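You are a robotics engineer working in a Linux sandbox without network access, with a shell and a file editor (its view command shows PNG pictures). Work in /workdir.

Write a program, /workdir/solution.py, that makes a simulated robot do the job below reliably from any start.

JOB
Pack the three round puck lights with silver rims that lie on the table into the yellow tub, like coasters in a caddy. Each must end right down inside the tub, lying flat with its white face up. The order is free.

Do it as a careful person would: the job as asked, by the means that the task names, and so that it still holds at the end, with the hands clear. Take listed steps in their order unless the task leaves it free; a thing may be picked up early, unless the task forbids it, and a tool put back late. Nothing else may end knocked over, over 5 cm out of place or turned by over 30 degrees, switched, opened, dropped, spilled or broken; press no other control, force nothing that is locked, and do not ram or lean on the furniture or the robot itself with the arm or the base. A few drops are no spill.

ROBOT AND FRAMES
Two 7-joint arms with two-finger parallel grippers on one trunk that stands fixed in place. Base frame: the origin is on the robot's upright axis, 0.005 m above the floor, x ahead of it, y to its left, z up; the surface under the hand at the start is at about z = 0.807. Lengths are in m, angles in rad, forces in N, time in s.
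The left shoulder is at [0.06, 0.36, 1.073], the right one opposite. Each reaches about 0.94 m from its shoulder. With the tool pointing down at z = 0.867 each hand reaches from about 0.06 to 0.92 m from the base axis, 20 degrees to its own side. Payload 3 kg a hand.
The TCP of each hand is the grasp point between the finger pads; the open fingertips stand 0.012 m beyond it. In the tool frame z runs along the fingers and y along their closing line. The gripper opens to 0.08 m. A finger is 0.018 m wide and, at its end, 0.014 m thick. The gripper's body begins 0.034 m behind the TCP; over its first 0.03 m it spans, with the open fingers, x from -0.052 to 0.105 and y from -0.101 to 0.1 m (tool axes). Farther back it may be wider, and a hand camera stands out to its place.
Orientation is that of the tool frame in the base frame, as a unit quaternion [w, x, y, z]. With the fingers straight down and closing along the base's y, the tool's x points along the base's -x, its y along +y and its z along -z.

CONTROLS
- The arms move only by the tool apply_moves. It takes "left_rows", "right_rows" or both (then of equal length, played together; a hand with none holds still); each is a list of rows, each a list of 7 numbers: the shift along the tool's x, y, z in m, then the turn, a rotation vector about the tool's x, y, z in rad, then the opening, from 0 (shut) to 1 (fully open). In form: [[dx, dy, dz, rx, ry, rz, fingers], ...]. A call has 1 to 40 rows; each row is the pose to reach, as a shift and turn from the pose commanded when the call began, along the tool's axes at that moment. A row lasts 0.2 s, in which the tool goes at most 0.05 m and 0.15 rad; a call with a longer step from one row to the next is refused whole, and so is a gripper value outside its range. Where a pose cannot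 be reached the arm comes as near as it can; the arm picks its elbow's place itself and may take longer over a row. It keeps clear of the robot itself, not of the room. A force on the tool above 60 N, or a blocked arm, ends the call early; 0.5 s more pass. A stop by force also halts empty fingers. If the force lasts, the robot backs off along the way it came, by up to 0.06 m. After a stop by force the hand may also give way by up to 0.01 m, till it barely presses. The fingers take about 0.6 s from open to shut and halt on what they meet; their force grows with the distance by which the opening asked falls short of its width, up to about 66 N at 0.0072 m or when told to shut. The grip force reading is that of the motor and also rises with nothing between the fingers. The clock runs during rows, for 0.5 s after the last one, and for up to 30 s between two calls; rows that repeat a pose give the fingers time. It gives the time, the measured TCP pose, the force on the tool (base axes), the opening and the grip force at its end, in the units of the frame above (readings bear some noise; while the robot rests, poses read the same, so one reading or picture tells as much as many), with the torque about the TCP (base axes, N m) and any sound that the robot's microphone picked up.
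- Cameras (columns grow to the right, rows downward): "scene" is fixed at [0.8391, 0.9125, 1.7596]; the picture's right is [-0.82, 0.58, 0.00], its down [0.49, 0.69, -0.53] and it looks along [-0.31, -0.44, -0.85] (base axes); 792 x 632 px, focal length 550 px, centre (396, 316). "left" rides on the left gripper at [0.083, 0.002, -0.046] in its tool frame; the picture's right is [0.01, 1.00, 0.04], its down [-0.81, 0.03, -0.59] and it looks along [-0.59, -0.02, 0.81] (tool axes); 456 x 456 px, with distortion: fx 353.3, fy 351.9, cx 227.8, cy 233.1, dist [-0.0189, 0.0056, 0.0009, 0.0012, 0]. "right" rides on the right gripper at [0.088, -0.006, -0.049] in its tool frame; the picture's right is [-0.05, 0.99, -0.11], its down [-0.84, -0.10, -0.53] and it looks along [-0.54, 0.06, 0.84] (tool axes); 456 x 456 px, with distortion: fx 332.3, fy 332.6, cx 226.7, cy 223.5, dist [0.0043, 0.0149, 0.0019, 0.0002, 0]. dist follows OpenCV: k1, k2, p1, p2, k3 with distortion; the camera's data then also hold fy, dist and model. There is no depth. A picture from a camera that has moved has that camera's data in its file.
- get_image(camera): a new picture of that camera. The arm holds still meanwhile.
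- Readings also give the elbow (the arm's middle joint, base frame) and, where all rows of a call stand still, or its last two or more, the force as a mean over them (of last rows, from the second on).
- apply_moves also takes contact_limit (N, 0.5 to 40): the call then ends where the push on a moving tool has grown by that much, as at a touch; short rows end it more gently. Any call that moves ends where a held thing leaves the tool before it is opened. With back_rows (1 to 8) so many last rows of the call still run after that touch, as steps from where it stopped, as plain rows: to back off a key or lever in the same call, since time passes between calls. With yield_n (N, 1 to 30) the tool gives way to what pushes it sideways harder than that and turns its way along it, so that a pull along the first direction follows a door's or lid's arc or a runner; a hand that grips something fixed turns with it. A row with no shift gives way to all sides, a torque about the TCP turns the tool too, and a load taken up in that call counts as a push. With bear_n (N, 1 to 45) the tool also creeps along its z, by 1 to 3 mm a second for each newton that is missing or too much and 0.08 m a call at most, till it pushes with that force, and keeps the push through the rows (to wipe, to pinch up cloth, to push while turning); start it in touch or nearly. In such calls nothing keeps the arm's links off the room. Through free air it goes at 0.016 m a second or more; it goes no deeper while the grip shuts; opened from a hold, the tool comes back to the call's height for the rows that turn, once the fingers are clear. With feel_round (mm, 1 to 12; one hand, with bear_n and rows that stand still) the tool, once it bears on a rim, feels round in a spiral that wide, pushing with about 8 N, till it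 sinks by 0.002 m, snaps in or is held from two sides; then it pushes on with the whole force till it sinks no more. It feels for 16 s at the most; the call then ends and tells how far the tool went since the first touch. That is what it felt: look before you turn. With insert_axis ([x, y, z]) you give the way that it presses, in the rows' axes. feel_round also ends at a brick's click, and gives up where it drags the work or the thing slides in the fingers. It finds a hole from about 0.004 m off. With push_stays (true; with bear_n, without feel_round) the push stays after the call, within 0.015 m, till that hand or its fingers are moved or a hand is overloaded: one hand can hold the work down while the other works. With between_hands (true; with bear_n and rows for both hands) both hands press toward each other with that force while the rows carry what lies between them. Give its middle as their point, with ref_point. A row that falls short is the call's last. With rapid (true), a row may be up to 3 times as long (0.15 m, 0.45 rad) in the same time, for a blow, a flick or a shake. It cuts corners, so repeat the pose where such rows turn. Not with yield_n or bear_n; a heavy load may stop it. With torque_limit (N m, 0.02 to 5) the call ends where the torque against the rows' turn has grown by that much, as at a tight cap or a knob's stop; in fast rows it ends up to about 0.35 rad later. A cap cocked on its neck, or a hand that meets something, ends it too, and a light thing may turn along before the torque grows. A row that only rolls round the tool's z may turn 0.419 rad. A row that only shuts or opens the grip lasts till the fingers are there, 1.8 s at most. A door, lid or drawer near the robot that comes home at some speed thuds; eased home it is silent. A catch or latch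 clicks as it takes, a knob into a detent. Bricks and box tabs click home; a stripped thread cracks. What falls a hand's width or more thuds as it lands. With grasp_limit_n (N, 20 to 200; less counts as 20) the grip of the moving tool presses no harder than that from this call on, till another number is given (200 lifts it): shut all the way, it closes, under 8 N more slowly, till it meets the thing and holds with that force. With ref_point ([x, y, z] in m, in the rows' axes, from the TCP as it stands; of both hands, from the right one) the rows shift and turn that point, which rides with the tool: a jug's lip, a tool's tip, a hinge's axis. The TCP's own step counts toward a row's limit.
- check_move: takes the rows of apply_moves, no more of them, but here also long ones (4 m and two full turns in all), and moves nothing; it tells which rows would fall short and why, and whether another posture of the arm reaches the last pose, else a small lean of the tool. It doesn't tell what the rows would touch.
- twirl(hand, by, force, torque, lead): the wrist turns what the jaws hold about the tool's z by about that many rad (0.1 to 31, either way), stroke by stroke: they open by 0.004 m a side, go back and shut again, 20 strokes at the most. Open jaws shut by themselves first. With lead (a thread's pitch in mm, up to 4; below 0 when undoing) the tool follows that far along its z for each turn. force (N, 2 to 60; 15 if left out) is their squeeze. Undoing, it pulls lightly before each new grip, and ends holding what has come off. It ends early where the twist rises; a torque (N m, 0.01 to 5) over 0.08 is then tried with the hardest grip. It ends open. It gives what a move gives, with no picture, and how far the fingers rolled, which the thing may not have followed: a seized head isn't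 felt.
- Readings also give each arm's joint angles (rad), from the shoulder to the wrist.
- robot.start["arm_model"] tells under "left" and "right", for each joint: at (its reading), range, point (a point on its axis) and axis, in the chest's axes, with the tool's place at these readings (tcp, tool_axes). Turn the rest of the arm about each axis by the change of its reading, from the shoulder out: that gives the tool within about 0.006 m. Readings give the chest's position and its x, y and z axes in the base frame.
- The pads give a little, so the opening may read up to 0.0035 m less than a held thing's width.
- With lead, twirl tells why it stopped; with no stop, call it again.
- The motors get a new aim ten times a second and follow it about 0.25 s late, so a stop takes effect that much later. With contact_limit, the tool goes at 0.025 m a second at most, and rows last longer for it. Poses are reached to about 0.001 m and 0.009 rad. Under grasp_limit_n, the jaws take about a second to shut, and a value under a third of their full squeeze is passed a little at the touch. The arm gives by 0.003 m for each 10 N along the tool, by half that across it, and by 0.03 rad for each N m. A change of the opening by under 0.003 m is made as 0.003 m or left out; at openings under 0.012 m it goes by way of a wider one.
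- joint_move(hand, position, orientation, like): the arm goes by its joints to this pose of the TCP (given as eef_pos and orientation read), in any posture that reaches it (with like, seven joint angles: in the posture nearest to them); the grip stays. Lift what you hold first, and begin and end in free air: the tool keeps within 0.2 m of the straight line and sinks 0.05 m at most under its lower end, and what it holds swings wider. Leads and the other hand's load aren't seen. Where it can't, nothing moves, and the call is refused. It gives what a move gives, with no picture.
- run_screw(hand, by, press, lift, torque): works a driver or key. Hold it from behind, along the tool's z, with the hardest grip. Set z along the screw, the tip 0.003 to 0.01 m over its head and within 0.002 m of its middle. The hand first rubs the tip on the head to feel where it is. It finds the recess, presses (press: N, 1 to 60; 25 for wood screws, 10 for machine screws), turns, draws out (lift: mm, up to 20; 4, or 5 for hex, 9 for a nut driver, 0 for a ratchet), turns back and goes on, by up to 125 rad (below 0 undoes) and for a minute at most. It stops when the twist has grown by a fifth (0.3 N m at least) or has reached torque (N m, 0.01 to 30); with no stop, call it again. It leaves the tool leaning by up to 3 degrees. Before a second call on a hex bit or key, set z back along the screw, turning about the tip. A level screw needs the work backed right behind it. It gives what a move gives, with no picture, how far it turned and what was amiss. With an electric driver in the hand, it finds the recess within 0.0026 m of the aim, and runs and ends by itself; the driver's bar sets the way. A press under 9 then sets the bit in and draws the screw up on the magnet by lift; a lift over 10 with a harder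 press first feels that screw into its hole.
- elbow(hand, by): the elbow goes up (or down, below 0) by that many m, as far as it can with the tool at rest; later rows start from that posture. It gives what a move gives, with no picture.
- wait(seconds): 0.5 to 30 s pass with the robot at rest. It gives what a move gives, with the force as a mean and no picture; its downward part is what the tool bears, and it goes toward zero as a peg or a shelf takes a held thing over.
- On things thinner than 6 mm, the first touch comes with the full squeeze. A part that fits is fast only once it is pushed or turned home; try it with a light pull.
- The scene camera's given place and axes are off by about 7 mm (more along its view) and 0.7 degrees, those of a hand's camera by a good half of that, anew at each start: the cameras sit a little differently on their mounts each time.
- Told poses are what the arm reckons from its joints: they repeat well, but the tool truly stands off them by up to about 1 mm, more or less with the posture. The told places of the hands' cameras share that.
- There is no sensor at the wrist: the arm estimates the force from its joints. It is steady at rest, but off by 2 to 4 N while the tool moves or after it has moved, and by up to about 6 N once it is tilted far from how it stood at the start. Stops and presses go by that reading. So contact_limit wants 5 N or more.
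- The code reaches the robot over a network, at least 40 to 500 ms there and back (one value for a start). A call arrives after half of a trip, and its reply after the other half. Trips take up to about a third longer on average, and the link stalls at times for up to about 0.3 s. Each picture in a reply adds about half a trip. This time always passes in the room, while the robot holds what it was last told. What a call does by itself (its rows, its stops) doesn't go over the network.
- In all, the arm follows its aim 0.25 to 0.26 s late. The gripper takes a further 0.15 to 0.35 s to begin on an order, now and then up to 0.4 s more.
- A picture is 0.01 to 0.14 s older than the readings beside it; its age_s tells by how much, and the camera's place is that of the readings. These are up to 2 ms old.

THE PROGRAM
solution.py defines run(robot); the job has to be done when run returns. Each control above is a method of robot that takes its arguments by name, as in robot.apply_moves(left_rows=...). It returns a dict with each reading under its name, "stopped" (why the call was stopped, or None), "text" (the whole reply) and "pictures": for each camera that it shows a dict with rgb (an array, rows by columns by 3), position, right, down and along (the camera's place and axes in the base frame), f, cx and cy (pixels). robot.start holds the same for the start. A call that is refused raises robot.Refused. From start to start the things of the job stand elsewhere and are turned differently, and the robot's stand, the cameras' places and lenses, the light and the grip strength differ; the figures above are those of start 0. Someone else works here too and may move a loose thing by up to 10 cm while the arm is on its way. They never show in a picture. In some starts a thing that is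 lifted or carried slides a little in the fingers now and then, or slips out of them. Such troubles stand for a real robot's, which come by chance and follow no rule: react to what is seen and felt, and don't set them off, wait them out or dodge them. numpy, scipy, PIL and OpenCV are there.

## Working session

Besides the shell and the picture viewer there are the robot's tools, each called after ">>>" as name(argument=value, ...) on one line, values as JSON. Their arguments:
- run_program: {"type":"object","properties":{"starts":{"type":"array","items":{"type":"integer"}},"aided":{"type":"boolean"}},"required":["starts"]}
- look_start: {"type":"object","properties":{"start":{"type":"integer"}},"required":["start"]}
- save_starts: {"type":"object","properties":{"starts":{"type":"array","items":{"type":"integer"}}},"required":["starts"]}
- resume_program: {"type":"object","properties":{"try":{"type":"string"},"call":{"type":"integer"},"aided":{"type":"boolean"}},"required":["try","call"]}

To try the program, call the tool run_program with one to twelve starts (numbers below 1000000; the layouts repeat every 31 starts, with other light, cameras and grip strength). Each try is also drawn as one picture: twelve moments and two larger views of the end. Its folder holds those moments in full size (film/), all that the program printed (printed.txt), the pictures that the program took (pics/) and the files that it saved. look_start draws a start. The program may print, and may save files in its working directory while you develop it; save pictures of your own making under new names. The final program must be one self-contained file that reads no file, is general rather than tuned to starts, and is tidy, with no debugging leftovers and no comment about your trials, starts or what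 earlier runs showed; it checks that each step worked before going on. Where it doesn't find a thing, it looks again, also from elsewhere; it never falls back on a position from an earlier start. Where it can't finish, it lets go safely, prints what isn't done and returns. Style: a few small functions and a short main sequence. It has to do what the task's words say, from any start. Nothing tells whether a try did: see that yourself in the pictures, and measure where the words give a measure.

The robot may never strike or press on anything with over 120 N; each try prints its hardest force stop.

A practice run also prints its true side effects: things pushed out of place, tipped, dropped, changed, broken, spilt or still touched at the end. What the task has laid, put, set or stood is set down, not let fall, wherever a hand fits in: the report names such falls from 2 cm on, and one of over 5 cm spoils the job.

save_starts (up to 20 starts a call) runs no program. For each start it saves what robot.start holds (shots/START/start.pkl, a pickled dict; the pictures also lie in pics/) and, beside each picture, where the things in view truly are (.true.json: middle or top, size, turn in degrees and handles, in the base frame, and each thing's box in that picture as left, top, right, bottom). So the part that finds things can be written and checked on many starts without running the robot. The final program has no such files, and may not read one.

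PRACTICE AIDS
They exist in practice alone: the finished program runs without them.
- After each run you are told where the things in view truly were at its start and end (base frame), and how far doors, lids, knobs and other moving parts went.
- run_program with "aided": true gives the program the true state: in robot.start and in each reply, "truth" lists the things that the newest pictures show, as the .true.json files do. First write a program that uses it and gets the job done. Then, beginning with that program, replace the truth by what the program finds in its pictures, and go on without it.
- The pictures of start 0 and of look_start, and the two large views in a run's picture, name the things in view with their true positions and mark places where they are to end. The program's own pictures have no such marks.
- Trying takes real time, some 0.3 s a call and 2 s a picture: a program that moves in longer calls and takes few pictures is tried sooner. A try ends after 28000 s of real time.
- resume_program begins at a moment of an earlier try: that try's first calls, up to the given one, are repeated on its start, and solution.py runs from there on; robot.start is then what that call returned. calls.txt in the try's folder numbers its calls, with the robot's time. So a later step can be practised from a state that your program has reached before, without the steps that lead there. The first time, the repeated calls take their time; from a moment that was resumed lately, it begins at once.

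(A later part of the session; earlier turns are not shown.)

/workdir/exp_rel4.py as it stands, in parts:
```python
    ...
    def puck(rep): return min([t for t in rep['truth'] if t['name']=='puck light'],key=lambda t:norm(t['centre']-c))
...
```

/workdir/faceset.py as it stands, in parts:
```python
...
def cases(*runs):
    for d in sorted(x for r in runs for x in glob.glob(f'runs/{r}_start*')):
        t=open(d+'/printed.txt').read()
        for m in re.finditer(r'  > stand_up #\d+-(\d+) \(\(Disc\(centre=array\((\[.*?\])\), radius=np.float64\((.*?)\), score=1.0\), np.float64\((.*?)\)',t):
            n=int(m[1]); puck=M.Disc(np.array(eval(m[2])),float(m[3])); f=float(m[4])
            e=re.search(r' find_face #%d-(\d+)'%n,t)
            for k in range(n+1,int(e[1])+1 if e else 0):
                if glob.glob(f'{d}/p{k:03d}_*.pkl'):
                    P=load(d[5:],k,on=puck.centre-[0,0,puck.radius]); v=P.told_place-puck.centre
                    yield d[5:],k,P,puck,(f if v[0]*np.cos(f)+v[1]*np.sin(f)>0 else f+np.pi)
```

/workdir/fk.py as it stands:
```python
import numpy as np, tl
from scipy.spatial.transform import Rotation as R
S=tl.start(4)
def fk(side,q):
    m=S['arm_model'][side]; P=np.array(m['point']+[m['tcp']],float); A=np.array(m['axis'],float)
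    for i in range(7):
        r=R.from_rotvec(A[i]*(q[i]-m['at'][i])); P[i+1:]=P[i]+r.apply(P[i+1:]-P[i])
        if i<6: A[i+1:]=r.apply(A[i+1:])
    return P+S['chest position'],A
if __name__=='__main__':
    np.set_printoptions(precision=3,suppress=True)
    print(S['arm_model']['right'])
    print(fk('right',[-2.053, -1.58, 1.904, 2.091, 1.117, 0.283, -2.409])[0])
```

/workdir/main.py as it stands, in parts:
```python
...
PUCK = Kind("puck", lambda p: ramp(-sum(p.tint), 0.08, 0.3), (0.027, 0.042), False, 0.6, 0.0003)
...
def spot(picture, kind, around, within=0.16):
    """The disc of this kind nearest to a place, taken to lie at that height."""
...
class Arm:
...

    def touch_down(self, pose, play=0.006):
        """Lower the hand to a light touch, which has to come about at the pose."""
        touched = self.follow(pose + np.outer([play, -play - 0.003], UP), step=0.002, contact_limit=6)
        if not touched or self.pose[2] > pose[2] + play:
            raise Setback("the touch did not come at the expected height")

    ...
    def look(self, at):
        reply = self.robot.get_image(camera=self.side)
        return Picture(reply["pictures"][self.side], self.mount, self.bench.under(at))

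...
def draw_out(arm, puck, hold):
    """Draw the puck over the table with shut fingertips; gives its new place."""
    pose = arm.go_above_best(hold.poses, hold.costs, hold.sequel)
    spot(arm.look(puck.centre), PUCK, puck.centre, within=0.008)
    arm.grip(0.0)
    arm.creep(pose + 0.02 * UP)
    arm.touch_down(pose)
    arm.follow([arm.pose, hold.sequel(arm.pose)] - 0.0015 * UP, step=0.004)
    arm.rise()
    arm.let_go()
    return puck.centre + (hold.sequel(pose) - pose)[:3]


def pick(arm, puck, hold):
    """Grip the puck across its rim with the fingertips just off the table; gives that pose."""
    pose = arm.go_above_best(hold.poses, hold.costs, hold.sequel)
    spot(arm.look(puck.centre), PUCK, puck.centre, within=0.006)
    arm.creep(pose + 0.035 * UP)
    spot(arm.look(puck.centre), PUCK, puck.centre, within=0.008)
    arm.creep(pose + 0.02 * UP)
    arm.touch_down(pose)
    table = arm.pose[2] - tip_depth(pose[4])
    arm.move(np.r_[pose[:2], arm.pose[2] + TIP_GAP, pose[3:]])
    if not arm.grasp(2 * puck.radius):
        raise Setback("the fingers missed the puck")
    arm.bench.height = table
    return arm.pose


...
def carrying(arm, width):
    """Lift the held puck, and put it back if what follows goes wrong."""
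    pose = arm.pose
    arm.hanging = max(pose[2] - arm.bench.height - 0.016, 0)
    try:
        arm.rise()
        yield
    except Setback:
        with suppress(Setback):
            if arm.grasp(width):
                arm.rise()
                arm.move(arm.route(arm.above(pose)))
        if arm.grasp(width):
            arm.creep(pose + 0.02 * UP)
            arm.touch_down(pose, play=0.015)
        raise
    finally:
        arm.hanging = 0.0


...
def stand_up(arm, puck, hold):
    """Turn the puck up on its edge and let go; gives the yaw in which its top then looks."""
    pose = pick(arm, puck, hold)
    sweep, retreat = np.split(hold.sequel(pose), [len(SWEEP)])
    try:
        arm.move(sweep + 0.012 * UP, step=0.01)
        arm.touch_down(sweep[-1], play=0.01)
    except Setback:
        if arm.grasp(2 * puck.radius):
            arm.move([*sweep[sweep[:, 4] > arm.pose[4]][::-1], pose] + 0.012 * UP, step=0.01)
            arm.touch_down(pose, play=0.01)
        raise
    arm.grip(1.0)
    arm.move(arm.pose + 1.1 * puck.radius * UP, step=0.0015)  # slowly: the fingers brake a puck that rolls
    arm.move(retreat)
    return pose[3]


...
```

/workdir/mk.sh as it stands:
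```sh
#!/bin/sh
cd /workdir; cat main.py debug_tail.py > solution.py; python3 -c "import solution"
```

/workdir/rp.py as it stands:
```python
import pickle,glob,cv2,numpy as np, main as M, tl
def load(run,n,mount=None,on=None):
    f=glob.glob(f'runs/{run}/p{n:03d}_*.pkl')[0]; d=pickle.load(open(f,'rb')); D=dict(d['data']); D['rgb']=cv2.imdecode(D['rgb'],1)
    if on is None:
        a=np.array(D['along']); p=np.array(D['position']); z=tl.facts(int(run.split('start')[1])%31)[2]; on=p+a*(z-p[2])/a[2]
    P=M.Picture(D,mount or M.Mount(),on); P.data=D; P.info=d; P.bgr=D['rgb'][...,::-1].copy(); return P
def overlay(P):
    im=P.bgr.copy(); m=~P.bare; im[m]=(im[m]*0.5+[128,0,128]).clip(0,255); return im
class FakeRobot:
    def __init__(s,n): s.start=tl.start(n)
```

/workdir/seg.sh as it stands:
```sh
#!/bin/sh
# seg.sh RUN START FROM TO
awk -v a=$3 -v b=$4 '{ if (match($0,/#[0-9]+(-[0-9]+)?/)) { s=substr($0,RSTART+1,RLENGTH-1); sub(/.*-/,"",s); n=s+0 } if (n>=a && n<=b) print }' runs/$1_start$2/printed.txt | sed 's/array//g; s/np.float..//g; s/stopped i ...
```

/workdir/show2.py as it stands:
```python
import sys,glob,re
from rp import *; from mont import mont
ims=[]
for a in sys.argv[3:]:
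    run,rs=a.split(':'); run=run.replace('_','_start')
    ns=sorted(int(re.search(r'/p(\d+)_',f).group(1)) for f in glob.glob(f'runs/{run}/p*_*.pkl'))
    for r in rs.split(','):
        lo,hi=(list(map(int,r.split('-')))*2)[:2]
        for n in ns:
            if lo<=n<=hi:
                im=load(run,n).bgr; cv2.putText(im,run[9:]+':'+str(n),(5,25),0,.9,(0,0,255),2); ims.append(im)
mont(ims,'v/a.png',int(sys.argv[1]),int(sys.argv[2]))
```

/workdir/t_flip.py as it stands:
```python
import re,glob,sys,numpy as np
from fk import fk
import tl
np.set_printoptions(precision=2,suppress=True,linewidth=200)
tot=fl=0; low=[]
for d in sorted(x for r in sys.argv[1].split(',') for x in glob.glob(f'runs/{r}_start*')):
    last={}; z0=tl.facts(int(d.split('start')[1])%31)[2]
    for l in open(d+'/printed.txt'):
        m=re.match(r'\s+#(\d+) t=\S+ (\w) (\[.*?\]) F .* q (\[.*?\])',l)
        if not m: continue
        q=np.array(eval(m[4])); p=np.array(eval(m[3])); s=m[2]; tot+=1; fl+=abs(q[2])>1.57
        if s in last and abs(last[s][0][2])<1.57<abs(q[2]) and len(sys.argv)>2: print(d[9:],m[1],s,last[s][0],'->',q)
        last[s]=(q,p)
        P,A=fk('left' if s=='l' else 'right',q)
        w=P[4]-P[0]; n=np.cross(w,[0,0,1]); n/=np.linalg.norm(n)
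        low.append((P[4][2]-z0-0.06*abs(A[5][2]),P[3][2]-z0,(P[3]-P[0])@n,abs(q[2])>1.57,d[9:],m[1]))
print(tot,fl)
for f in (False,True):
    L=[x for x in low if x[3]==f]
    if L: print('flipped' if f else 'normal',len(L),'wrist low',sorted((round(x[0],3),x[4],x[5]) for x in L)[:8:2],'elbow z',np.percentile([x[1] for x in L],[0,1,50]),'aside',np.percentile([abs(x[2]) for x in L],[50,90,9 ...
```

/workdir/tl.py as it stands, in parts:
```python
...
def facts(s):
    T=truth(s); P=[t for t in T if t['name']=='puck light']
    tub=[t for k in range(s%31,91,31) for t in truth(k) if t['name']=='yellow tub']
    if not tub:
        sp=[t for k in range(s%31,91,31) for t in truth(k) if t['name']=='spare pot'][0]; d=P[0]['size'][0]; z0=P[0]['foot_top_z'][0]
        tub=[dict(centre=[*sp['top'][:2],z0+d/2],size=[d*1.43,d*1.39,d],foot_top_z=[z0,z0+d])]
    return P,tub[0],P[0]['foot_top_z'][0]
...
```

>>> run_program(starts=[1,4,7,9,10,11], aided=true)

```text
start 1: the program ran to its end; ended at 590 s after 454 calls; force stops 0; side effects: none; picture: runs/029_start1/film.png
truly, at the start (base frame, m): puck light middle [0.355, -0.186, 0.83], turned 18.0 degrees; spare pot top [0.6, 0.159, 0.828], turned 178.0 degrees; puck light middle [0.829, 0.058, 0.83], turned 137.0 degrees; puck light middle [0.871, 0.225, 0.83], turned 166.0 degrees; puck lights drawer middle [0.807, -0.288, 1.071], slid to 0.0 (shut 0.0, open 0.133); switches drawer middle [0.807, -0.288, 0.998], slid to 0.0 (shut 0.0, open 0.133); bar pull middle [0.561, -0.203, 0.828], turned -130.0 degrees; blue parts cabinet ninth drawer middle [0.786, -0.271, 0.924], slid to 0.0264 (shut 0.0, open 0.133); bar pull middle [0.49, -0.183, 0.828], turned -104.0 degrees; spare light switch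 middle [0.84, -0.314, 0.993], turned -129.0 degrees; foam packing block middle [0.468, -0.328, 0.843]; yellow tub middle [0.6, 0.159, 0.858], turned 178.0 degrees; long pulls drawer middle [0.922, -0.144, 1.071], slid to 0.0 (shut 0.0, open 0.133); blue parts cabinet twelfth drawer middle [0.807, -0.288, 0.851], slid to 0.0 (shut 0.0, open 0.133); cabinet knob middle [0.665, 0.044, 0.836], turned -72.0 degrees; corner blocks drawer middle [0.922, -0.144, 0.998], slid to 0.0 (shut 0.0, open 0.133)
truly, at the end (base frame, m): puck light middle [0.602, 0.162, 0.847], turned 50.0 degrees; spare pot top [0.6, 0.157, 0.828], turned 179.0 degrees; puck light middle [0.602, 0.164, 0.859], turned 174.0 degrees; puck light middle [0.6, 0.162, 0.834], turned 155.0 degrees; foam packing block middle [0.468, -0.328, 0.843]
truly, parts that move: puck lights drawer slides from 0 (shut) to 133 (open) mm: 0 at the start, 0 to 0 on the way, 0 at the end; switches drawer slides from 0 (shut) to 133 (open) mm: 0 at the start, 0 to 0 on the way, 0 at the end; blue parts cabinet ninth drawer slides from 0 (shut) to 133 (open) mm: 26.4 at the start, 26.4 to 26.4 on the way, 26.4 at the end; long pulls drawer slides from 0 (shut) to 133 (open) mm: 0 at the start, 0 to 0 on the way, 0 at the end; blue parts cabinet twelfth drawer slides from 0 (shut) to 133 (open) mm: 0 at the start, 0 to 0 on the way, 0 at the end; corner blocks drawer slides from 0 (shut) to 133 (open) mm: 0 at the start, 0 to 0 on the way, 0 at the end; short pulls drawer slides from 0 (shut) to 133 (open) mm: 25.3 at the start, 25.3 to 25.3 on the way, 25.3 at the end; driver bits drawer slides from 0 (shut) to 133 (open) mm: 0 at the start, 0 to 0 on the way, 0 at the end

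start 4: the program ran to its end; ended at 460 s after 293 calls; force stops 0; side effects: none; picture: runs/029_start4/film.png
truly, at the start (base frame, m): puck light middle [0.581, -0.868, 0.829], turned 146.0 degrees; spare pot top [0.464, -0.607, 0.826], turned -152.0 degrees; puck light middle [0.446, -0.475, 0.829], turned 95.0 degrees; puck light middle [0.664, -0.185, 0.829], turned -68.0 degrees; concealed hinge middle [0.51, -0.066, 0.829], turned -97.0 degrees; sixteenth concealed hinge arm middle [0.504, -0.118, 0.831], turned to -0.0 degrees (shut 0.0, open 95.0); fifteenth concealed hinge arm middle [0.515, -0.01, 0.831], turned to -0.0 degrees (shut 0.0, open 95.0); concealed hinge middle [0.512, 0.041, 0.829], turned -86.0 degrees; concealed hinge middle [0.581, -0.067, 0.829], turned -92.0 degrees; twelfth concealed hinge arm middle [0.579, -0.119, 0.831], turned to -0.0 degrees (shut 0.0, open 95.0); yellow tub middle [0.464, -0.607, 0.858], turned -152.0 degrees; eleventh concealed hinge arm middle [0.585, -0.011, 0.831], turned to -0.0 degrees (shut 0.0, open 95.0); fourteenth concealed hinge arm middle [0.509, 0.098, 0.831], turned to -0.0 degrees (shut 0.0, open 95.0); concealed hinge middle [0.582, 0.041, 0.829], turned -86.0 degrees; cabinet knob middle [0.521, -0.53, 0.834], turned -136.0 degrees; tenth concealed hinge arm middle [0.578, 0.097, 0.831], turned to -0.0 degrees (shut 0.0, open 95.0)
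truly, at the end (base frame, m): puck light middle [0.457, -0.615, 0.859], turned 76.0 degrees; puck light middle [0.465, -0.606, 0.846], turned -75.0 degrees; yellow tub middle [0.463, -0.612, 0.858], turned -155.0 degrees; cabinet knob middle [0.521, -0.53, 0.834], turned -136.0 degrees; cabinet knob middle [0.529, -0.434, 0.834], turned -125.0 degrees
truly, parts that move: sixteenth concealed hinge arm turns from 0 (shut) to 95 (open) degrees: -0 at the start, -0 to -0 on the way, -0 at the end; fifteenth concealed hinge arm turns from 0 (shut) to 95 (open) degrees: -0 at the start, -0 to -0 on the way, -0 at the end; twelfth concealed hinge arm turns from 0 (shut) to 95 (open) degrees: -0 at the start, -0 to -0 on the way, -0 at the end; eleventh concealed hinge arm turns from 0 (shut) to 95 (open) degrees: -0 at the start, -0 to -0 on the way, -0 at the end; fourteenth concealed hinge arm turns from 0 (shut) to 95 (open) degrees: -0 at the start, -0 to -0 on the way, -0 at the end; tenth concealed hinge arm turns from 0 (shut) to 95 (open) degrees: -0 at the start, -0 to -0 on the way, -0 at the end; long pulls drawer slides from 0 (shut) to 135 (open) mm: 0 at the start, 0 to 0 on the way, 0 at the end; hinge plates drawer slides from 0 (shut) to 135 (open) mm: 25.7 at the start, 25.7 to 25.7 on the way, 25.7 at the end

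start 7: the program ran to its end; ended at 629 s after 389 calls; force stops 0; side effects: none; picture: runs/029_start7/film.png
truly, at the start (base frame, m): puck light middle [0.352, -0.178, 0.831], turned 89.0 degrees; spare pot top [0.465, -0.069, 0.829], turned 72.0 degrees; puck light middle [0.762, 0.242, 0.831], turned -7.0 degrees; puck light middle [0.85, 0.057, 0.831], turned -102.0 degrees; puck lights drawer middle [0.764, -0.43, 1.076], slid to 0.0 (shut 0.0, open 0.135); spare light switch middle [0.741, -0.404, 0.995], turned -136.0 degrees; switches drawer middle [0.764, -0.43, 1.001], slid to -0.0 (shut 0.0, open 0.135); spare light switch middle [0.768, -0.432, 0.995], turned -136.0 degrees; long pulls drawer middle [0.899, -0.3, 1.076], slid to 0.0 (shut 0.0, open 0.135); bar pull middle [0.902, -0.302, 1.062], turned -135.0 degrees; blue parts cabinet ninth drawer middle [0.764, -0.43, 0.927], slid to 0.0 (shut 0.0, open 0.135); corner block middle [0.873, -0.33, 0.993], turned -134.0 degrees; corner blocks drawer middle [0.899, -0.3, 1.001], slid to 0.0 (shut 0.0, open 0.135); bar pull middle [0.62, -0.253, 0.83], turned -179.0 degrees; bar pull middle [0.611, -0.191, 0.83], turned -180.0 degrees; corner block middle [0.93, -0.276, 0.993], turned -138.0 degrees
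truly, at the end (base frame, m): puck light middle [0.474, -0.067, 0.847], turned 118.0 degrees; spare pot top [0.469, -0.066, 0.829], turned 71.0 degrees; puck light middle [0.464, -0.068, 0.835], turned -2.0 degrees; puck light middle [0.472, -0.06, 0.858], turned -138.0 degrees; label printer power button middle [0.535, -0.553, 0.904], slid to -0.0 (shut 0.0, open 0.002); foam packing block middle [0.418, -0.426, 0.844]
truly, parts that move: puck lights drawer slides from 0 (shut) to 135 (open) mm: 0 at the start, 0 to 0 on the way, 0 at the end; switches drawer slides from 0 (shut) to 135 (open) mm: -0 at the start, -0 to -0 on the way, -0 at the end; long pulls drawer slides from 0 (shut) to 135 (open) mm: 0 at the start, 0 to 0 on the way, 0 at the end; blue parts cabinet ninth drawer slides from 0 (shut) to 135 (open) mm: 0 at the start, 0 to 0 on the way, 0 at the end; corner blocks drawer slides from 0 (shut) to 135 (open) mm: 0 at the start, 0 to 0 on the way, 0 at the end; twelfth concealed hinge arm turns from 0 (shut) to 95 (open) degrees: -0 at the start, -0 to -0 on the way, -0 at the end; eighth concealed hinge arm turns from 0 (shut) to 95 (open) degrees: -0 at the start, -0 to -0 on the way, -0 at the end; sixteenth concealed hinge arm turns from 0 (shut) to 95 (open) degrees: -0 at the start, -0 to -0 on the way, -0 at the end

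start 9: the program ran to its end; ended at 874 s after 583 calls; force stops 0; side effects: none; picture: runs/029_start9/film.png
truly, at the start (base frame, m): puck light middle [0.49, -0.244, 0.819], turned -119.0 degrees; spare pot top [0.546, -0.086, 0.816], turned -76.0 degrees; puck light middle [0.789, 0.07, 0.819], turned -117.0 degrees; puck light middle [0.817, 0.201, 0.819], turned 175.0 degrees; puck lights drawer middle [0.727, -0.425, 1.058], slid to 0.0 (shut 0.0, open 0.133); switches drawer middle [0.727, -0.425, 0.985], slid to 0.0 (shut 0.0, open 0.133); blue parts cabinet ninth drawer middle [0.711, -0.406, 0.912], slid to 0.0255 (shut 0.0, open 0.133); spare light switch middle [0.753, -0.459, 0.98], turned -142.0 degrees; bar pull middle [0.599, -0.147, 0.828], turned -142.0 degrees; foam packing block middle [0.39, -0.389, 0.831]; yellow tub middle [0.546, -0.086, 0.847], turned -76.0 degrees; bar pull middle [0.679, -0.203, 0.817], turned -132.0 degrees; bar pull middle [0.858, -0.295, 1.045], turned -140.0 degrees; long pulls drawer middle [0.855, -0.291, 1.058], slid to 0.0255 (shut 0.0, open 0.133); blue parts cabinet twelfth drawer middle [0.711, -0.406, 0.839], slid to 0.0255 (shut 0.0, open 0.133); label printer middle [0.566, -0.567, 0.872], turned -142.0 degrees
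truly, at the end (base frame, m): puck light middle [0.553, -0.102, 0.823], turned -136.0 degrees; spare pot top [0.547, -0.099, 0.816], turned -71.0 degrees; puck light middle [0.543, -0.102, 0.848], turned -159.0 degrees; puck light middle [0.542, -0.103, 0.835], turned 178.0 degrees; label printer power button middle [0.491, -0.524, 0.889], slid to -0.0 (shut 0.0, open 0.002); foam packing block middle [0.39, -0.389, 0.831]; label printer middle [0.566, -0.567, 0.872], turned -142.0 degrees
truly, parts that move: puck lights drawer slides from 0 (shut) to 133 (open) mm: 0 at the start, 0 to 0 on the way, 0 at the end; switches drawer slides from 0 (shut) to 133 (open) mm: 0 at the start, 0 to 0 on the way, 0 at the end; blue parts cabinet ninth drawer slides from 0 (shut) to 133 (open) mm: 25.5 at the start, 25.5 to 25.5 on the way, 25.5 at the end; long pulls drawer slides from 0 (shut) to 133 (open) mm: 25.5 at the start, 25.5 to 25.5 on the way, 25.5 at the end; blue parts cabinet twelfth drawer slides from 0 (shut) to 133 (open) mm: 25.5 at the start, 25.5 to 25.5 on the way, 25.5 at the end; corner blocks drawer slides from 0 (shut) to 133 (open) mm: 0 at the start, 0 to 0 on the way, 0 at the end; driver bits drawer slides from 0 (shut) to 133 (open) mm: 26.2 at the start, 26.2 to 26.2 on the way, 26.2 at the end; sixteenth concealed hinge arm turns from 0 (shut) to 95 (open) degrees: -0 at the start, -0 to -0 on the way, -0 at the end

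start 10: the program ran to its end; ended at 2043 s after 1243 calls; force stops 0; side effects: none; picture: runs/029_start10/film.png
truly, at the start (base frame, m): puck light middle [0.466, 0.302, 0.955], turned -30.0 degrees; spare pot top [0.717, 0.48, 0.952], turned -64.0 degrees; puck light middle [0.548, 0.72, 0.955], turned 130.0 degrees; puck light middle [0.421, 0.864, 0.955], turned 117.0 degrees; foam packing block middle [0.61, -0.102, 0.969]; bar pull middle [0.566, 0.303, 0.966], turned -112.0 degrees; cabinet knob middle [0.634, 0.547, 0.962], turned -109.0 degrees; cabinet knob middle [0.621, 0.649, 0.962], turned -141.0 degrees; bar pull middle [0.691, 0.351, 0.953], turned -70.0 degrees; yellow tub middle [0.717, 0.48, 0.984], turned -64.0 degrees; label printer power button middle [0.804, -0.126, 1.037], slid to -0.0 (shut 0.0, open 0.002); puck lights drawer middle [0.912, 0.151, 1.233], slid to -0.0 (shut 0.0, open 0.154); switches drawer middle [0.912, 0.151, 1.148], slid to 0.0 (shut 0.0, open 0.154); blue parts cabinet ninth drawer middle [0.885, 0.153, 1.064], slid to 0.0271 (shut 0.0, open 0.154)
truly, at the end (base frame, m): puck light middle [0.466, 0.302, 0.955], turned -30.0 degrees; spare pot top [0.717, 0.48, 0.952], turned -64.0 degrees; puck light middle [0.548, 0.72, 0.955], turned 130.0 degrees; puck light middle [0.421, 0.864, 0.955], turned 117.0 degrees
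truly, parts that move: label printer power button slides from 0 (shut) to 2 (open) mm: -0 at the start, -0 to -0 on the way, -0 at the end; puck lights drawer slides from 0 (shut) to 154 (open) mm: -0 at the start, -0 to -0 on the way, -0 at the end; switches drawer slides from 0 (shut) to 154 (open) mm: 0 at the start, 0 to 0 on the way, 0 at the end; blue parts cabinet ninth drawer slides from 0 (shut) to 154 (open) mm: 27.1 at the start, 27.1 to 27.1 on the way, 27.1 at the end; long pulls drawer slides from 0 (shut) to 154 (open) mm: 27.8 at the start, 27.8 to 27.8 on the way, 27.8 at the end; short pulls drawer slides from 0 (shut) to 154 (open) mm: 0 at the start, 0 to 0 on the way, 0 at the end; hinge plates drawer slides from 0 (shut) to 154 (open) mm: 26.4 at the start, 26.4 to 26.4 on the way, 26.4 at the end; corner blocks drawer slides from 0 (shut) to 154 (open) mm: 0 at the start, 0 to 0 on the way, 0 at the end

start 11: the program ran to its end; ended at 969 s after 608 calls; force stops 0; side effects: none; picture: runs/029_start11/film.png
truly, at the start (base frame, m): puck light middle [0.299, -0.221, 0.84], turned 124.0 degrees; spare pot top [0.51, -0.031, 0.838], turned 94.0 degrees; puck light middle [0.611, 0.117, 0.84], turned 123.0 degrees; puck light middle [0.893, 0.092, 0.84], turned 173.0 degrees; foam packing block middle [0.503, -0.341, 0.853]; bar pull middle [0.545, -0.163, 0.839], turned -112.0 degrees; bar pull middle [0.627, -0.257, 0.839], turned -147.0 degrees; label printer power button middle [0.634, -0.451, 0.913], slid to -0.0 (shut 0.0, open 0.002); yellow tub middle [0.51, -0.031, 0.865], turned 94.0 degrees; cabinet knob middle [0.75, 0.081, 0.847], turned -144.0 degrees; puck lights drawer middle [0.845, -0.299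, 1.084], slid to 0.0 (shut 0.0, open 0.135); cabinet knob middle [0.705, 0.037, 0.847], turned -124.0 degrees; switches drawer middle [0.845, -0.299, 1.01], slid to -0.0 (shut 0.0, open 0.135); cabinet knob middle [0.825, 0.144, 0.847], turned -134.0 degrees; label printer middle [0.719, -0.476, 0.896], turned -128.0 degrees; blue parts cabinet ninth drawer middle [0.845, -0.299, 0.936], slid to 0.0 (shut 0.0, open 0.135)
truly, at the end (base frame, m): puck light middle [0.502, -0.038, 0.866], turned -114.0 degrees; spare pot top [0.506, -0.033, 0.838], turned 95.0 degrees; puck light middle [0.509, -0.029, 0.844], turned 104.0 degrees; puck light middle [0.503, -0.035, 0.855], turned 146.0 degrees
truly, parts that move: label printer power button slides from 0 (shut) to 2 (open) mm: -0 at the start, -0 to -0 on the way, -0 at the end; puck lights drawer slides from 0 (shut) to 135 (open) mm: 0 at the start, 0 to 0 on the way, 0 at the end; switches drawer slides from 0 (shut) to 135 (open) mm: -0 at the start, -0 to -0 on the way, -0 at the end; blue parts cabinet ninth drawer slides from 0 (shut) to 135 (open) mm: 0 at the start, 0 to 0 on the way, 0 at the end; driver bits drawer slides from 0 (shut) to 135 (open) mm: 25 at the start, 25 to 25 on the way, 25 at the end; short pulls drawer slides from 0 (shut) to 135 (open) mm: 26.9 at the start, 26.9 to 26.9 on the way, 26.9 at the end; sixteenth concealed hinge arm turns from 0 (shut) to 95 (open) degrees: -0 at the start, -0 to -0 on the way, -0 at the end; blue parts cabinet twelfth drawer slides from 0 (shut) to 135 (open) mm: 0 at the start, 0 to 0 on the way, 0 at the end
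```

```bash
cd /workdir && python3 story.py 029; python3 t_flip.py 029 | sed 's/np.float64//g'; grep -l "leant" runs/029*/printed.txt
```

```text
== 029_start1 
 #31 n=0.0 ll st=inf free(29,0.7) pick(0.87,0.22,y-9,l18) passed ll st=1.1 pick(0.76,0.28,y83,l25) face(1.00 rolled 3 err[0,0]) LAID tub[0,-3] 
 #146 n=1.1 ll st=inf free(71,0.5) pick(0.35,-0.19,y-61,l0) passed ll st=2.2 pick(0.42,-0.06,y51,l26) face(1.00 rolled 3 err[1,0]) LAID tub[0,-3] 
 #262 n=2.1 ll st=inf free(13,2.1) pick(0.83,0.06,y-51,l24) !pass_on#302 SLIP 
 #312 n=2.1 ll st=inf free(13,2.1) pick(0.83,0.06,y-51,l24) passed ll st=1.8 pick(0.78,0.20,y97,l26) face(1.00 rolled 13 err[0,1]) LAID tub[0,-2] 
 #453 n=3.1 cpu 20
== 029_start10 
 #30 n=0.0 ll st=inf free(59,0.4) !pick#73 <the touch did not come at the expected height> 
 #83 n=0.0 ll st=1.0 !pick#114 <the touch did not come at the expected height> 
 #132 n=0.0 ll st=inf free(168,0.4) !pick#168 <the touch did not come at the expected height> 
 #178 n=0.0 ll st=inf free(60,0.5) !pick#225 <the touch did not come at the expected height> 
 #235 n=0.0 ll st=3.1 !pick#268 <the touch did not come at the expected height> 
 #286 n=0.0 ll st=inf free(169,0.4) !pick#325 <the touch did not come at the expected height> 
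 #335 n=0.0 ll st=inf free(60,0.5) !pick#382 <the touch did not come at the expected height> 
 #392 n=0.0 ll st=4.1 free(34,0.8) !pick#429 <the touch did not come at the expected height> 
 #439 n=0.0 ll st=inf free(169,0.4) !pick#477 <the touch did not come at the expected height> 
 #487 n=0.0 ll st=inf free(60,0.5) !pick#534 <the touch did not come at the expected height> 
 #544 n=0.0 ll st=6.2 free(35,0.7) !pick#580 <the touch did not come at the expected height> 
 #590 n=0.0 ll st=inf free(171,0.4) !pick#628 <the touch did not come at the expected height> 
 #638 n=0.0 ll st=inf free(61,0.5) !pick#685 <the touch did not come at the expected height> 
 #695 n=0.0 ll st=7.2 free(34,0.4) !pick#732 <the touch did not come at the expected height> 
 #742 n=0.0 ll st=inf free(170,0.4) !pick#779 <the touch did not come at the expected height> 
 #789 n=0.0 ll st=inf free(62,0.5) !pick#836 <the touch did not come at the expected height> 
 #846 n=0.0 ll st=9.4 free(28,0.4) !pick#883 <the touch did not come at the expected height> 
 #893 n=0.0 ll st=inf free(171,0.3) !pick#932 <the touch did not come at the expected height> 
 #942 n=0.0 !find_face#989 <no puck stands on edge> 
 #998 n=0.0 ll st=inf free(172,0.3) !pick#1038 <the touch did not come at the expected height> 
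 #1048 n=0.0 !find_face#1093 <no puck stands on edge> 
 #1102 n=0.0 ll st=inf free(169,0.4) !pick#1139 <the touch did not come at the expected height> 
 #1149 n=0.0 !find_face#1194 <no puck stands on edge> 
 #1204 n=0.0 ll st=inf free(168,0.4) !pick#1241 <the touch did not come at the expected height> Not done: 0 of 3 puck lights are seen to lie flat in the tub. cpu 92
== 029_start11 
 #33 n=0.0 ll st=inf free(39,0.8) pick(0.30,-0.22,y-147,l0) !pass_on#88 SLIP 
 #102 n=0.0 ll st=1.2 pick(0.61,0.12,y76,l26) face(1.00 rolled 4 err[-1,-1]) LAID tub[0,0] 
 #180 n=1.0 ll st=0.1 !pick#210 <no puck is seen near [0.79 0.33 0.85]> 
 #225 n=1.0 ll st=inf free(73,0.5) pick(0.89,0.09,y-7,l30) passed ll st=0.4 pick(0.70,0.20,y66,l26) face(1.00 rolled 4 err[1,0]) LAID tub[-3,-3] 
 #351 n=2.1 ll st=inf free(56,1.4) pick(0.87,0.38,y1,l10) passed ll st=2.0 !pick#419 <no puck is seen near [0.74 0.2  0.85]> 
 #433 n=2.1 ll st=3.4 !pick#469 <no puck is seen near [0.74 0.2  0.84]> 
 #482 n=2.1 ll st=4.9 free(75,1.0) pick(0.74,0.20,y-13,l0) passed ll st=1.9 pick(0.64,0.12,y67,l26) face(1.00 rolled 2 err[0,1]) LAID tub[-4,-2] 
 #606 n=3.1 cpu 27
== 029_start4 
 #30 n=0.0 rr st=0.5 pick(0.58,-0.87,y-144,l26) face(1.00 rolled 0 err[-1,0]) LAID tub[-4,-8] 
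 #103 n=1.1 rr st=2.7 pick(0.66,-0.19,y-103,l26) face(1.00 rolled 3 err[0,-1]) LAID tub[-1,-5] 
 #178 n=2.0 rr st=inf free(45,0.8) pick(0.45,-0.48,y-36,l10) passed rr st=0.5 pick(0.66,-0.60,y98,l26) face(1.00 rolled 2 err[-1,-2]) LAID tub[-1,-5] 
 #292 n=3.0 cpu 14
== 029_start7 
 #36 n=0.0 ll st=0.5 !pick#65 <no puck is seen near [0.76 0.24 0.84]> 
 #76 n=0.0 ll st=0.1 pick(0.72,0.17,y-126,l26) face(1.00 rolled 2 err[0,0]) LAID tub[3,3] 
 #149 n=1.2 ll st=inf free(82,0.3) pick(0.35,-0.18,y-71,l0) passed ll st=0.1 pick(0.62,-0.00,y67,l26) face(1.00 rolled 3 err[0,0]) LAID tub[3,3] 
 #274 n=2.1 ll st=inf free(77,0.3) pick(0.85,0.06,y-20,l24) passed ll st=0.1 pick(0.64,0.00,y68,l26) face(1.00 rolled 1 err[0,0]) LAID tub[4,3] 
 #388 n=3.1 cpu 19
== 029_start9 
 #33 n=0.0 ll st=inf free(23,0.3) pick(0.79,0.07,y-21,l10) !pass_on#76 SLIP 
 #89 n=0.0 rr st=inf free(21,1.4) pick(0.49,-0.24,y15,l0) passed rr st=0.1 pick(0.42,-0.22,y131,l26) face(1.00 rolled 3 err[-1,0]) LAID tub[5,-9] 
 #210 n=1.0 ll st=inf free(11,2.7) pick(0.82,0.20,y-11,l1) passed ll st=1.2 pick(0.32,-0.20,y4,l26) !stand_up#296 SLIP 
 #311 n=1.0 ll st=4.0 free(29,0.4) pick(0.76,0.06,y-23,l0) !pass_on#357 SLIP 
 #370 n=1.0 ll st=2.6 pick(0.32,-0.20,y5,l26) face(1.00 rolled 0 err[-1,0]) LAID tub[,2,-12] 
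 #456 n=2.0 ll st=4.6 free(44,0.3) pick(0.75,0.06,y-23,l0) passed ll st=0.1 pick(0.68,0.04,y72,l26) face(1.00 rolled 5 err[0,1]) LAID tub[,1,-13] 
 #581 n=3.1 cpu 25
1753 2
normal 1751 wrist low [((0.125), 'start1', '415'), ((0.125), 'start7', '350'), ((0.126), 'start1', '107'), ((0.126), 'start4', '66')] elbow z [0.28 0.33 0.46] aside [0.02 0.09 0.23 0.28]
flipped 2 wrist low [((0.519), 'start11', '421')] elbow z [0.46 0.46 0.46] aside [0.21 0.21 0.21 0.21]
```

```bash
cd /workdir && W=220 ./seg.sh 029 10 36 114 | grep -v "spot\|check" | sed 's/ | P.*//; s/force on the tool changed.*/touch/' | tail -32; W=200 ./seg.sh 029 11 414 419;  python3 show2.py 4 400 029_11:417-419,467-469
```

```text
 > free_places #54-66 (345, 59, ([0.64 , 0.1602, 0.941 ]), (0.44558067317841005))
 #68 t=106.6 l [0.423, 0.8662, 1.0572] F [0.0, -1.4, -1.5] op 0.0801 
 #70 t=111.7 l [0.4213, 0.8652, 0.9888] F [-0.4, -2.2, -0.6] op 0.0801 
 #72 t=113.9 l [0.4212, 0.8651, 0.9728] F [0.6, -0.9, -0.2] op 0.0801 
 #73 t=116.9 l [0.4221, 0.8651, 0.9607] F [0.4, 0.5, -1.0] op 0.0801 row 11 touch
 ! pick #66-73 the touch did not come at the expected height
 ! pass_on #54-73 the touch did not come at the expected height
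Setback: the touch did not come at the expected height
 #74 t=118.7 l [0.422, 0.8648, 1.055] F [-0.5, -0.6, -2.7] op 0.0801 
 #76 t=123.5 l [0.7031, 0.5121, 1.1682] F [-1.3, 0.4, -1.4] op 0.0801 
 #79 t=127.8 l [0.7405, 0.486, 1.1113] F [0.3, 0.7, -0.1] op 0.0801 
 #82 t=133.0 l [0.7009, 0.5147, 1.0955] F [0.0, -0.4, -0.2] op 0.0801 
 > triangulate #83-83 ('tub', ([0.7169, 0.479 , 1.0213]), 0.0506, 'cost 0.3', ([-0.001 , 0.0004, 0.0019, -0.0077, 0.0014, -0.0019]))
 > count_packed #74-83 0.0
 #84 t=138.8 l [0.2419, 0.5751, 1.2457] F [-0.7, 0.1, 0.2] op 0.0801 
 #86 t=141.5 l [0.2419, 0.575, 1.2457] F [1.2, 0.2, -0.5] op 0.0801 
 #88 t=145.3 l [0.4695, 0.6647, 1.138] F [0.1, 0.4, -1.2] op 0.0801 
 #91 t=148.9 l [0.5167, 0.7338, 1.0797] F [-0.3, 0.0, -0.2] op 0.0801 
 #94 t=153.4 l [0.5543, 0.7429, 1.0912] F [0.2, -1.0, -1.0] op 0.0801 
 #97 t=156.8 l [0.5692, 0.7448, 1.0801] F [0.1, -1.8, 0.5] op 0.0801 
 > triangulate #98-98 ('puck', ([0.5484, 0.7207, 0.9607]), 0.0356, 'cost 1.0', ([-0.0011, 0.0001, 0.0026, -0.0082, 0.0018, -0.003 ]))
 #100 t=161.2 l [0.4396, 0.6464, 1.2792] F [0.7, -0.6, -0.3] op 0.0801 
 #103 t=164.2 l [0.4703, 0.7173, 1.2083] F [1.1, -2.1, -0.2] op 0.0801 
 #106 t=168.1 l [0.5127, 0.6515, 1.2075] F [-1.2, 0.1, -0.3] op 0.0801 
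 stands left left [inf inf inf inf inf inf inf inf inf inf inf inf inf inf inf 1. 2. inf]
 #109 t=174.1 l [0.5484, 0.7188, 1.0567] F [0.5, -0.1, 0.0] op 0.0801 
 #111 t=178.3 l [0.5478, 0.7217, 0.9908] F [0.1, -1.6, 0.3] op 0.0801 
 #113 t=180.5 l [0.5483, 0.7204, 0.9758] F [-0.4, -1.9, 0.1] op 0.0801 
 #114 t=183.4 l [0.5487, 0.7204, 0.9631] F [1.0, -0.6, 0.0] op 0.0801 row 10 touch
 ! pick #107-114 the touch did not come at the expected height
 ! stand_up #107-114 the touch did not come at the expected height
Setback: the touch did not come at the expected height
 #415 t=650.3 l [0.6628, 0.1774, 1.1017] F [0.1, 1.0, 0.2] op 0.0798 
 stands left left [inf inf inf inf inf inf inf inf inf inf inf inf inf inf inf 2.3 2.3 2. ]
 #418 t=656.2 l [0.7248, 0.2131, 0.9492] F [2.1, -0.8, 0.6] op 0.0798 
 ! spot #419-419 no puck is seen near [0.74 0.2 0.85] | P[0.741,0.2,0.84] P[0.51,-0.03,0.844] P[0.503,-0.036,0.855] T[0.507,-0.034,0.865]
 ! pick #416-419 no puck is seen near [0.74 0.2 0.85] | P[0.741,0.2,0.84] P[0.51,-0.03,0.844] P[0.503,-0.036,0.855] T[0.507,-0.034,0.865]
 ! stand_up #416-419 no puck is seen near [0.74 0.2 0.85] | P[0.741,0.2,0.84] P[0.51,-0.03,0.844] P[0.503,-0.036,0.855] T[0.507,-0.034,0.865]
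Setback: no puck is seen near [0.74 0.2 0.85]
```

View /workdir/v/a.png

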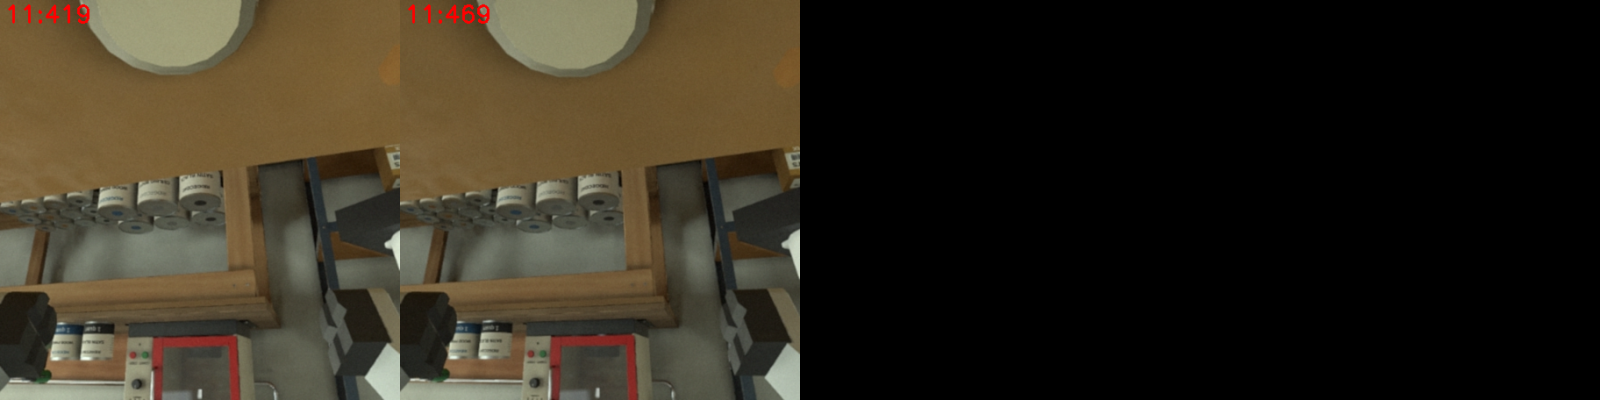

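```bash
cd /workdir && cat > t_h.py <<'E'
import re,glob,numpy as np,tl,json
A=dict(first=[],tub=[],puck=[],touch=[])
for d in sorted(x for r in ('016','017','024','026','027','029') for x in glob.glob(f'runs/{r}_start*')):
    z0=tl.facts(int(d.split('start')[1]))[2]; L=open(d+'/printed.txt').read().split('\n')
    for l,n in zip(L,L[1:]):
        m=re.match(r"  > triangulate #\S+ \('(\w+)', array\((\[.*?\])\), ([\d.]+)",l)
        if m:
            z=eval(m[2])[2]; r=float(m[3])
            if m[1]=='puck': A['puck'].append((z-0.37*r-z0,d))
            elif 'count_packed' in n: A['tub'].append((z-1.42*r-z0,d))
            elif 'find_tub' in n: A['first'].append((z-1.42*r-z0,d))
        m=re.match(r"  > pick .*table ([\d.]+)",l)
        if m: A['touch'].append((float(m[1])-z0,d))
for k,v in A.items(): print(k,len(v),(np.percentile([x[0] for x in v],[0,2,50,98,100])*1000).round(1),min(v)[1],max(v)[1])
E
python3 t_h.py; W=200 ./seg.sh 029 10 0 30 | grep "spot\|triang" | sed 's/ | P.*//'
```

```text
first 41 [-7.  -4.3 -0.1  3.6  3.8] runs/029_start10 runs/024_start5
tub 321 [-14.2 -11.2   0.8   6.5   8.7] runs/027_start7 runs/017_start5
puck 265 [-5.6 -4.3 -0.4  1.8  4.8] runs/016_start17 runs/027_start8
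touch 190 [-1.7 -0.8  0.   0.9  1.2] runs/024_start5 runs/027_start1
 > spot #6-6 ('tub', ([0.7149, 0.4784, 1.0162]), 0.0511, 0.77)
 > spot #9-9 ('tub', ([0.7157, 0.4771, 1.0162]), 0.0513, 0.71)
 > triangulate #9-9 ('tub', ([0.7162, 0.4785, 1.0139]), 0.0516, 'cost 0.0', ([ 0.0005, 0.0001, 0.0001, -0.0001, 0.0007, 0.0001]))
 > spot #12-12 ('tub', ([0.7178, 0.4794, 1.0139]), 0.0518, 0.5)
 > spot #15-15 ('tub', ([0.7208, 0.4778, 1.0139]), 0.0524, 0.7)
 > spot #18-18 ('tub', ([0.7163, 0.48 , 1.0139]), 0.0521, 0.77)
 > spot #21-21 ('tub', ([0.7178, 0.4802, 1.0139]), 0.0527, 0.82)
 > triangulate #21-21 ('tub', ([0.717 , 0.4781, 1.0148]), 0.052, 'cost 3.0', ([-0.0018, -0.002 , 0.0026, -0.0031, 0.0039, -0.0004]))
 > spot #24-24 ('tub', ([0.7165, 0.4787, 1.0148]), 0.0518, 0.7)
 > spot #27-27 ('tub', ([0.7182, 0.4787, 1.0148]), 0.0519, 0.67)
 > spot #30-30 ('tub', ([0.7177, 0.478 , 1.0148]), 0.0523, 0.89)
 > triangulate #30-30 ('tub', ([0.7173, 0.4786, 1.0165]), 0.0513, 'cost 1.2', ([-0.0016, -0.0015, 0.0018, -0.0063, 0.0038, -0.0006]))
```

```bash
cd /workdir && cat > t_xy.py <<'E'
import re,glob,sys,numpy as np,tl
A=dict(tub=[],puck=[])
for d in sorted(x for r in sys.argv[1:] for x in glob.glob(f'runs/{r}_start*')):
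    L=open(d+'/printed.txt').read().split('\n')
    for l,n in zip(L,L[1:]):
        m=re.match(r"  > triangulate #(\d+)\S+ \('(\w+)', array\((\[.*?\])\), ([\d.]+), 'cost ([\d.]+)",l)
        if m and (m[2]=='puck' or 'count_packed' in n):
            c=np.array(eval(m[3])); T=[np.array(eval(a)) for a in re.findall(m[2][0].upper()+r'(\[[^\]]*\])',l.split(' | ')[-1])]
            e=min([np.linalg.norm((t-c)[:2]) for t in T]+[1])
            if e<.02: A[m[2]].append((round(e*1000,1),d[5:],m[1],float(m[5])))
for k,v in A.items(): print(k,len(v),np.percentile([x[0] for x in v],[50,90,98,100]).round(1),max(v),'cost',np.percentile([x[3] for x in v],[50,90,98,100]).round(1))
E
python3 t_xy.py 024 026 027 029; grep -c "disagree" runs/02[4679]*/printed.txt | grep -v ":0"
```

```text
tub 211 [1.  1.4 1.6 1.7] (np.float64(1.7), '027_start6', '914', 0.5) cost [0.3 0.8 2.  2.6]
puck 168 [0.7 1.5 2.5 2.7] (np.float64(2.7), '027_start3', '836', 0.9) cost [ 1.1  3.3  7.8 23.7]
```

```bash
cd /workdir && python3 - <<'E'
s=open('main.py').read()
def rep(a,b):
    global s
    assert s.count(a)==1,(s.count(a),a)
    s=s.replace(a,b)
rep("def touch_down(self, pose, play=0.006):","def touch_down(self, pose, play=0.012):")
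rep("arm.touch_down(sweep[-1], play=0.01)","arm.touch_down(sweep[-1])")
rep("arm.touch_down(pose, play=0.01)","arm.touch_down(pose)")
rep("arm.touch_down(pose, play=0.015)","arm.touch_down(pose)")
rep('''    spot(arm.look(puck.centre), PUCK, puck.centre, within=0.006)
''','')
open('main.py','w').write(s)
E
./mk.sh
```

```text
(no output)
```

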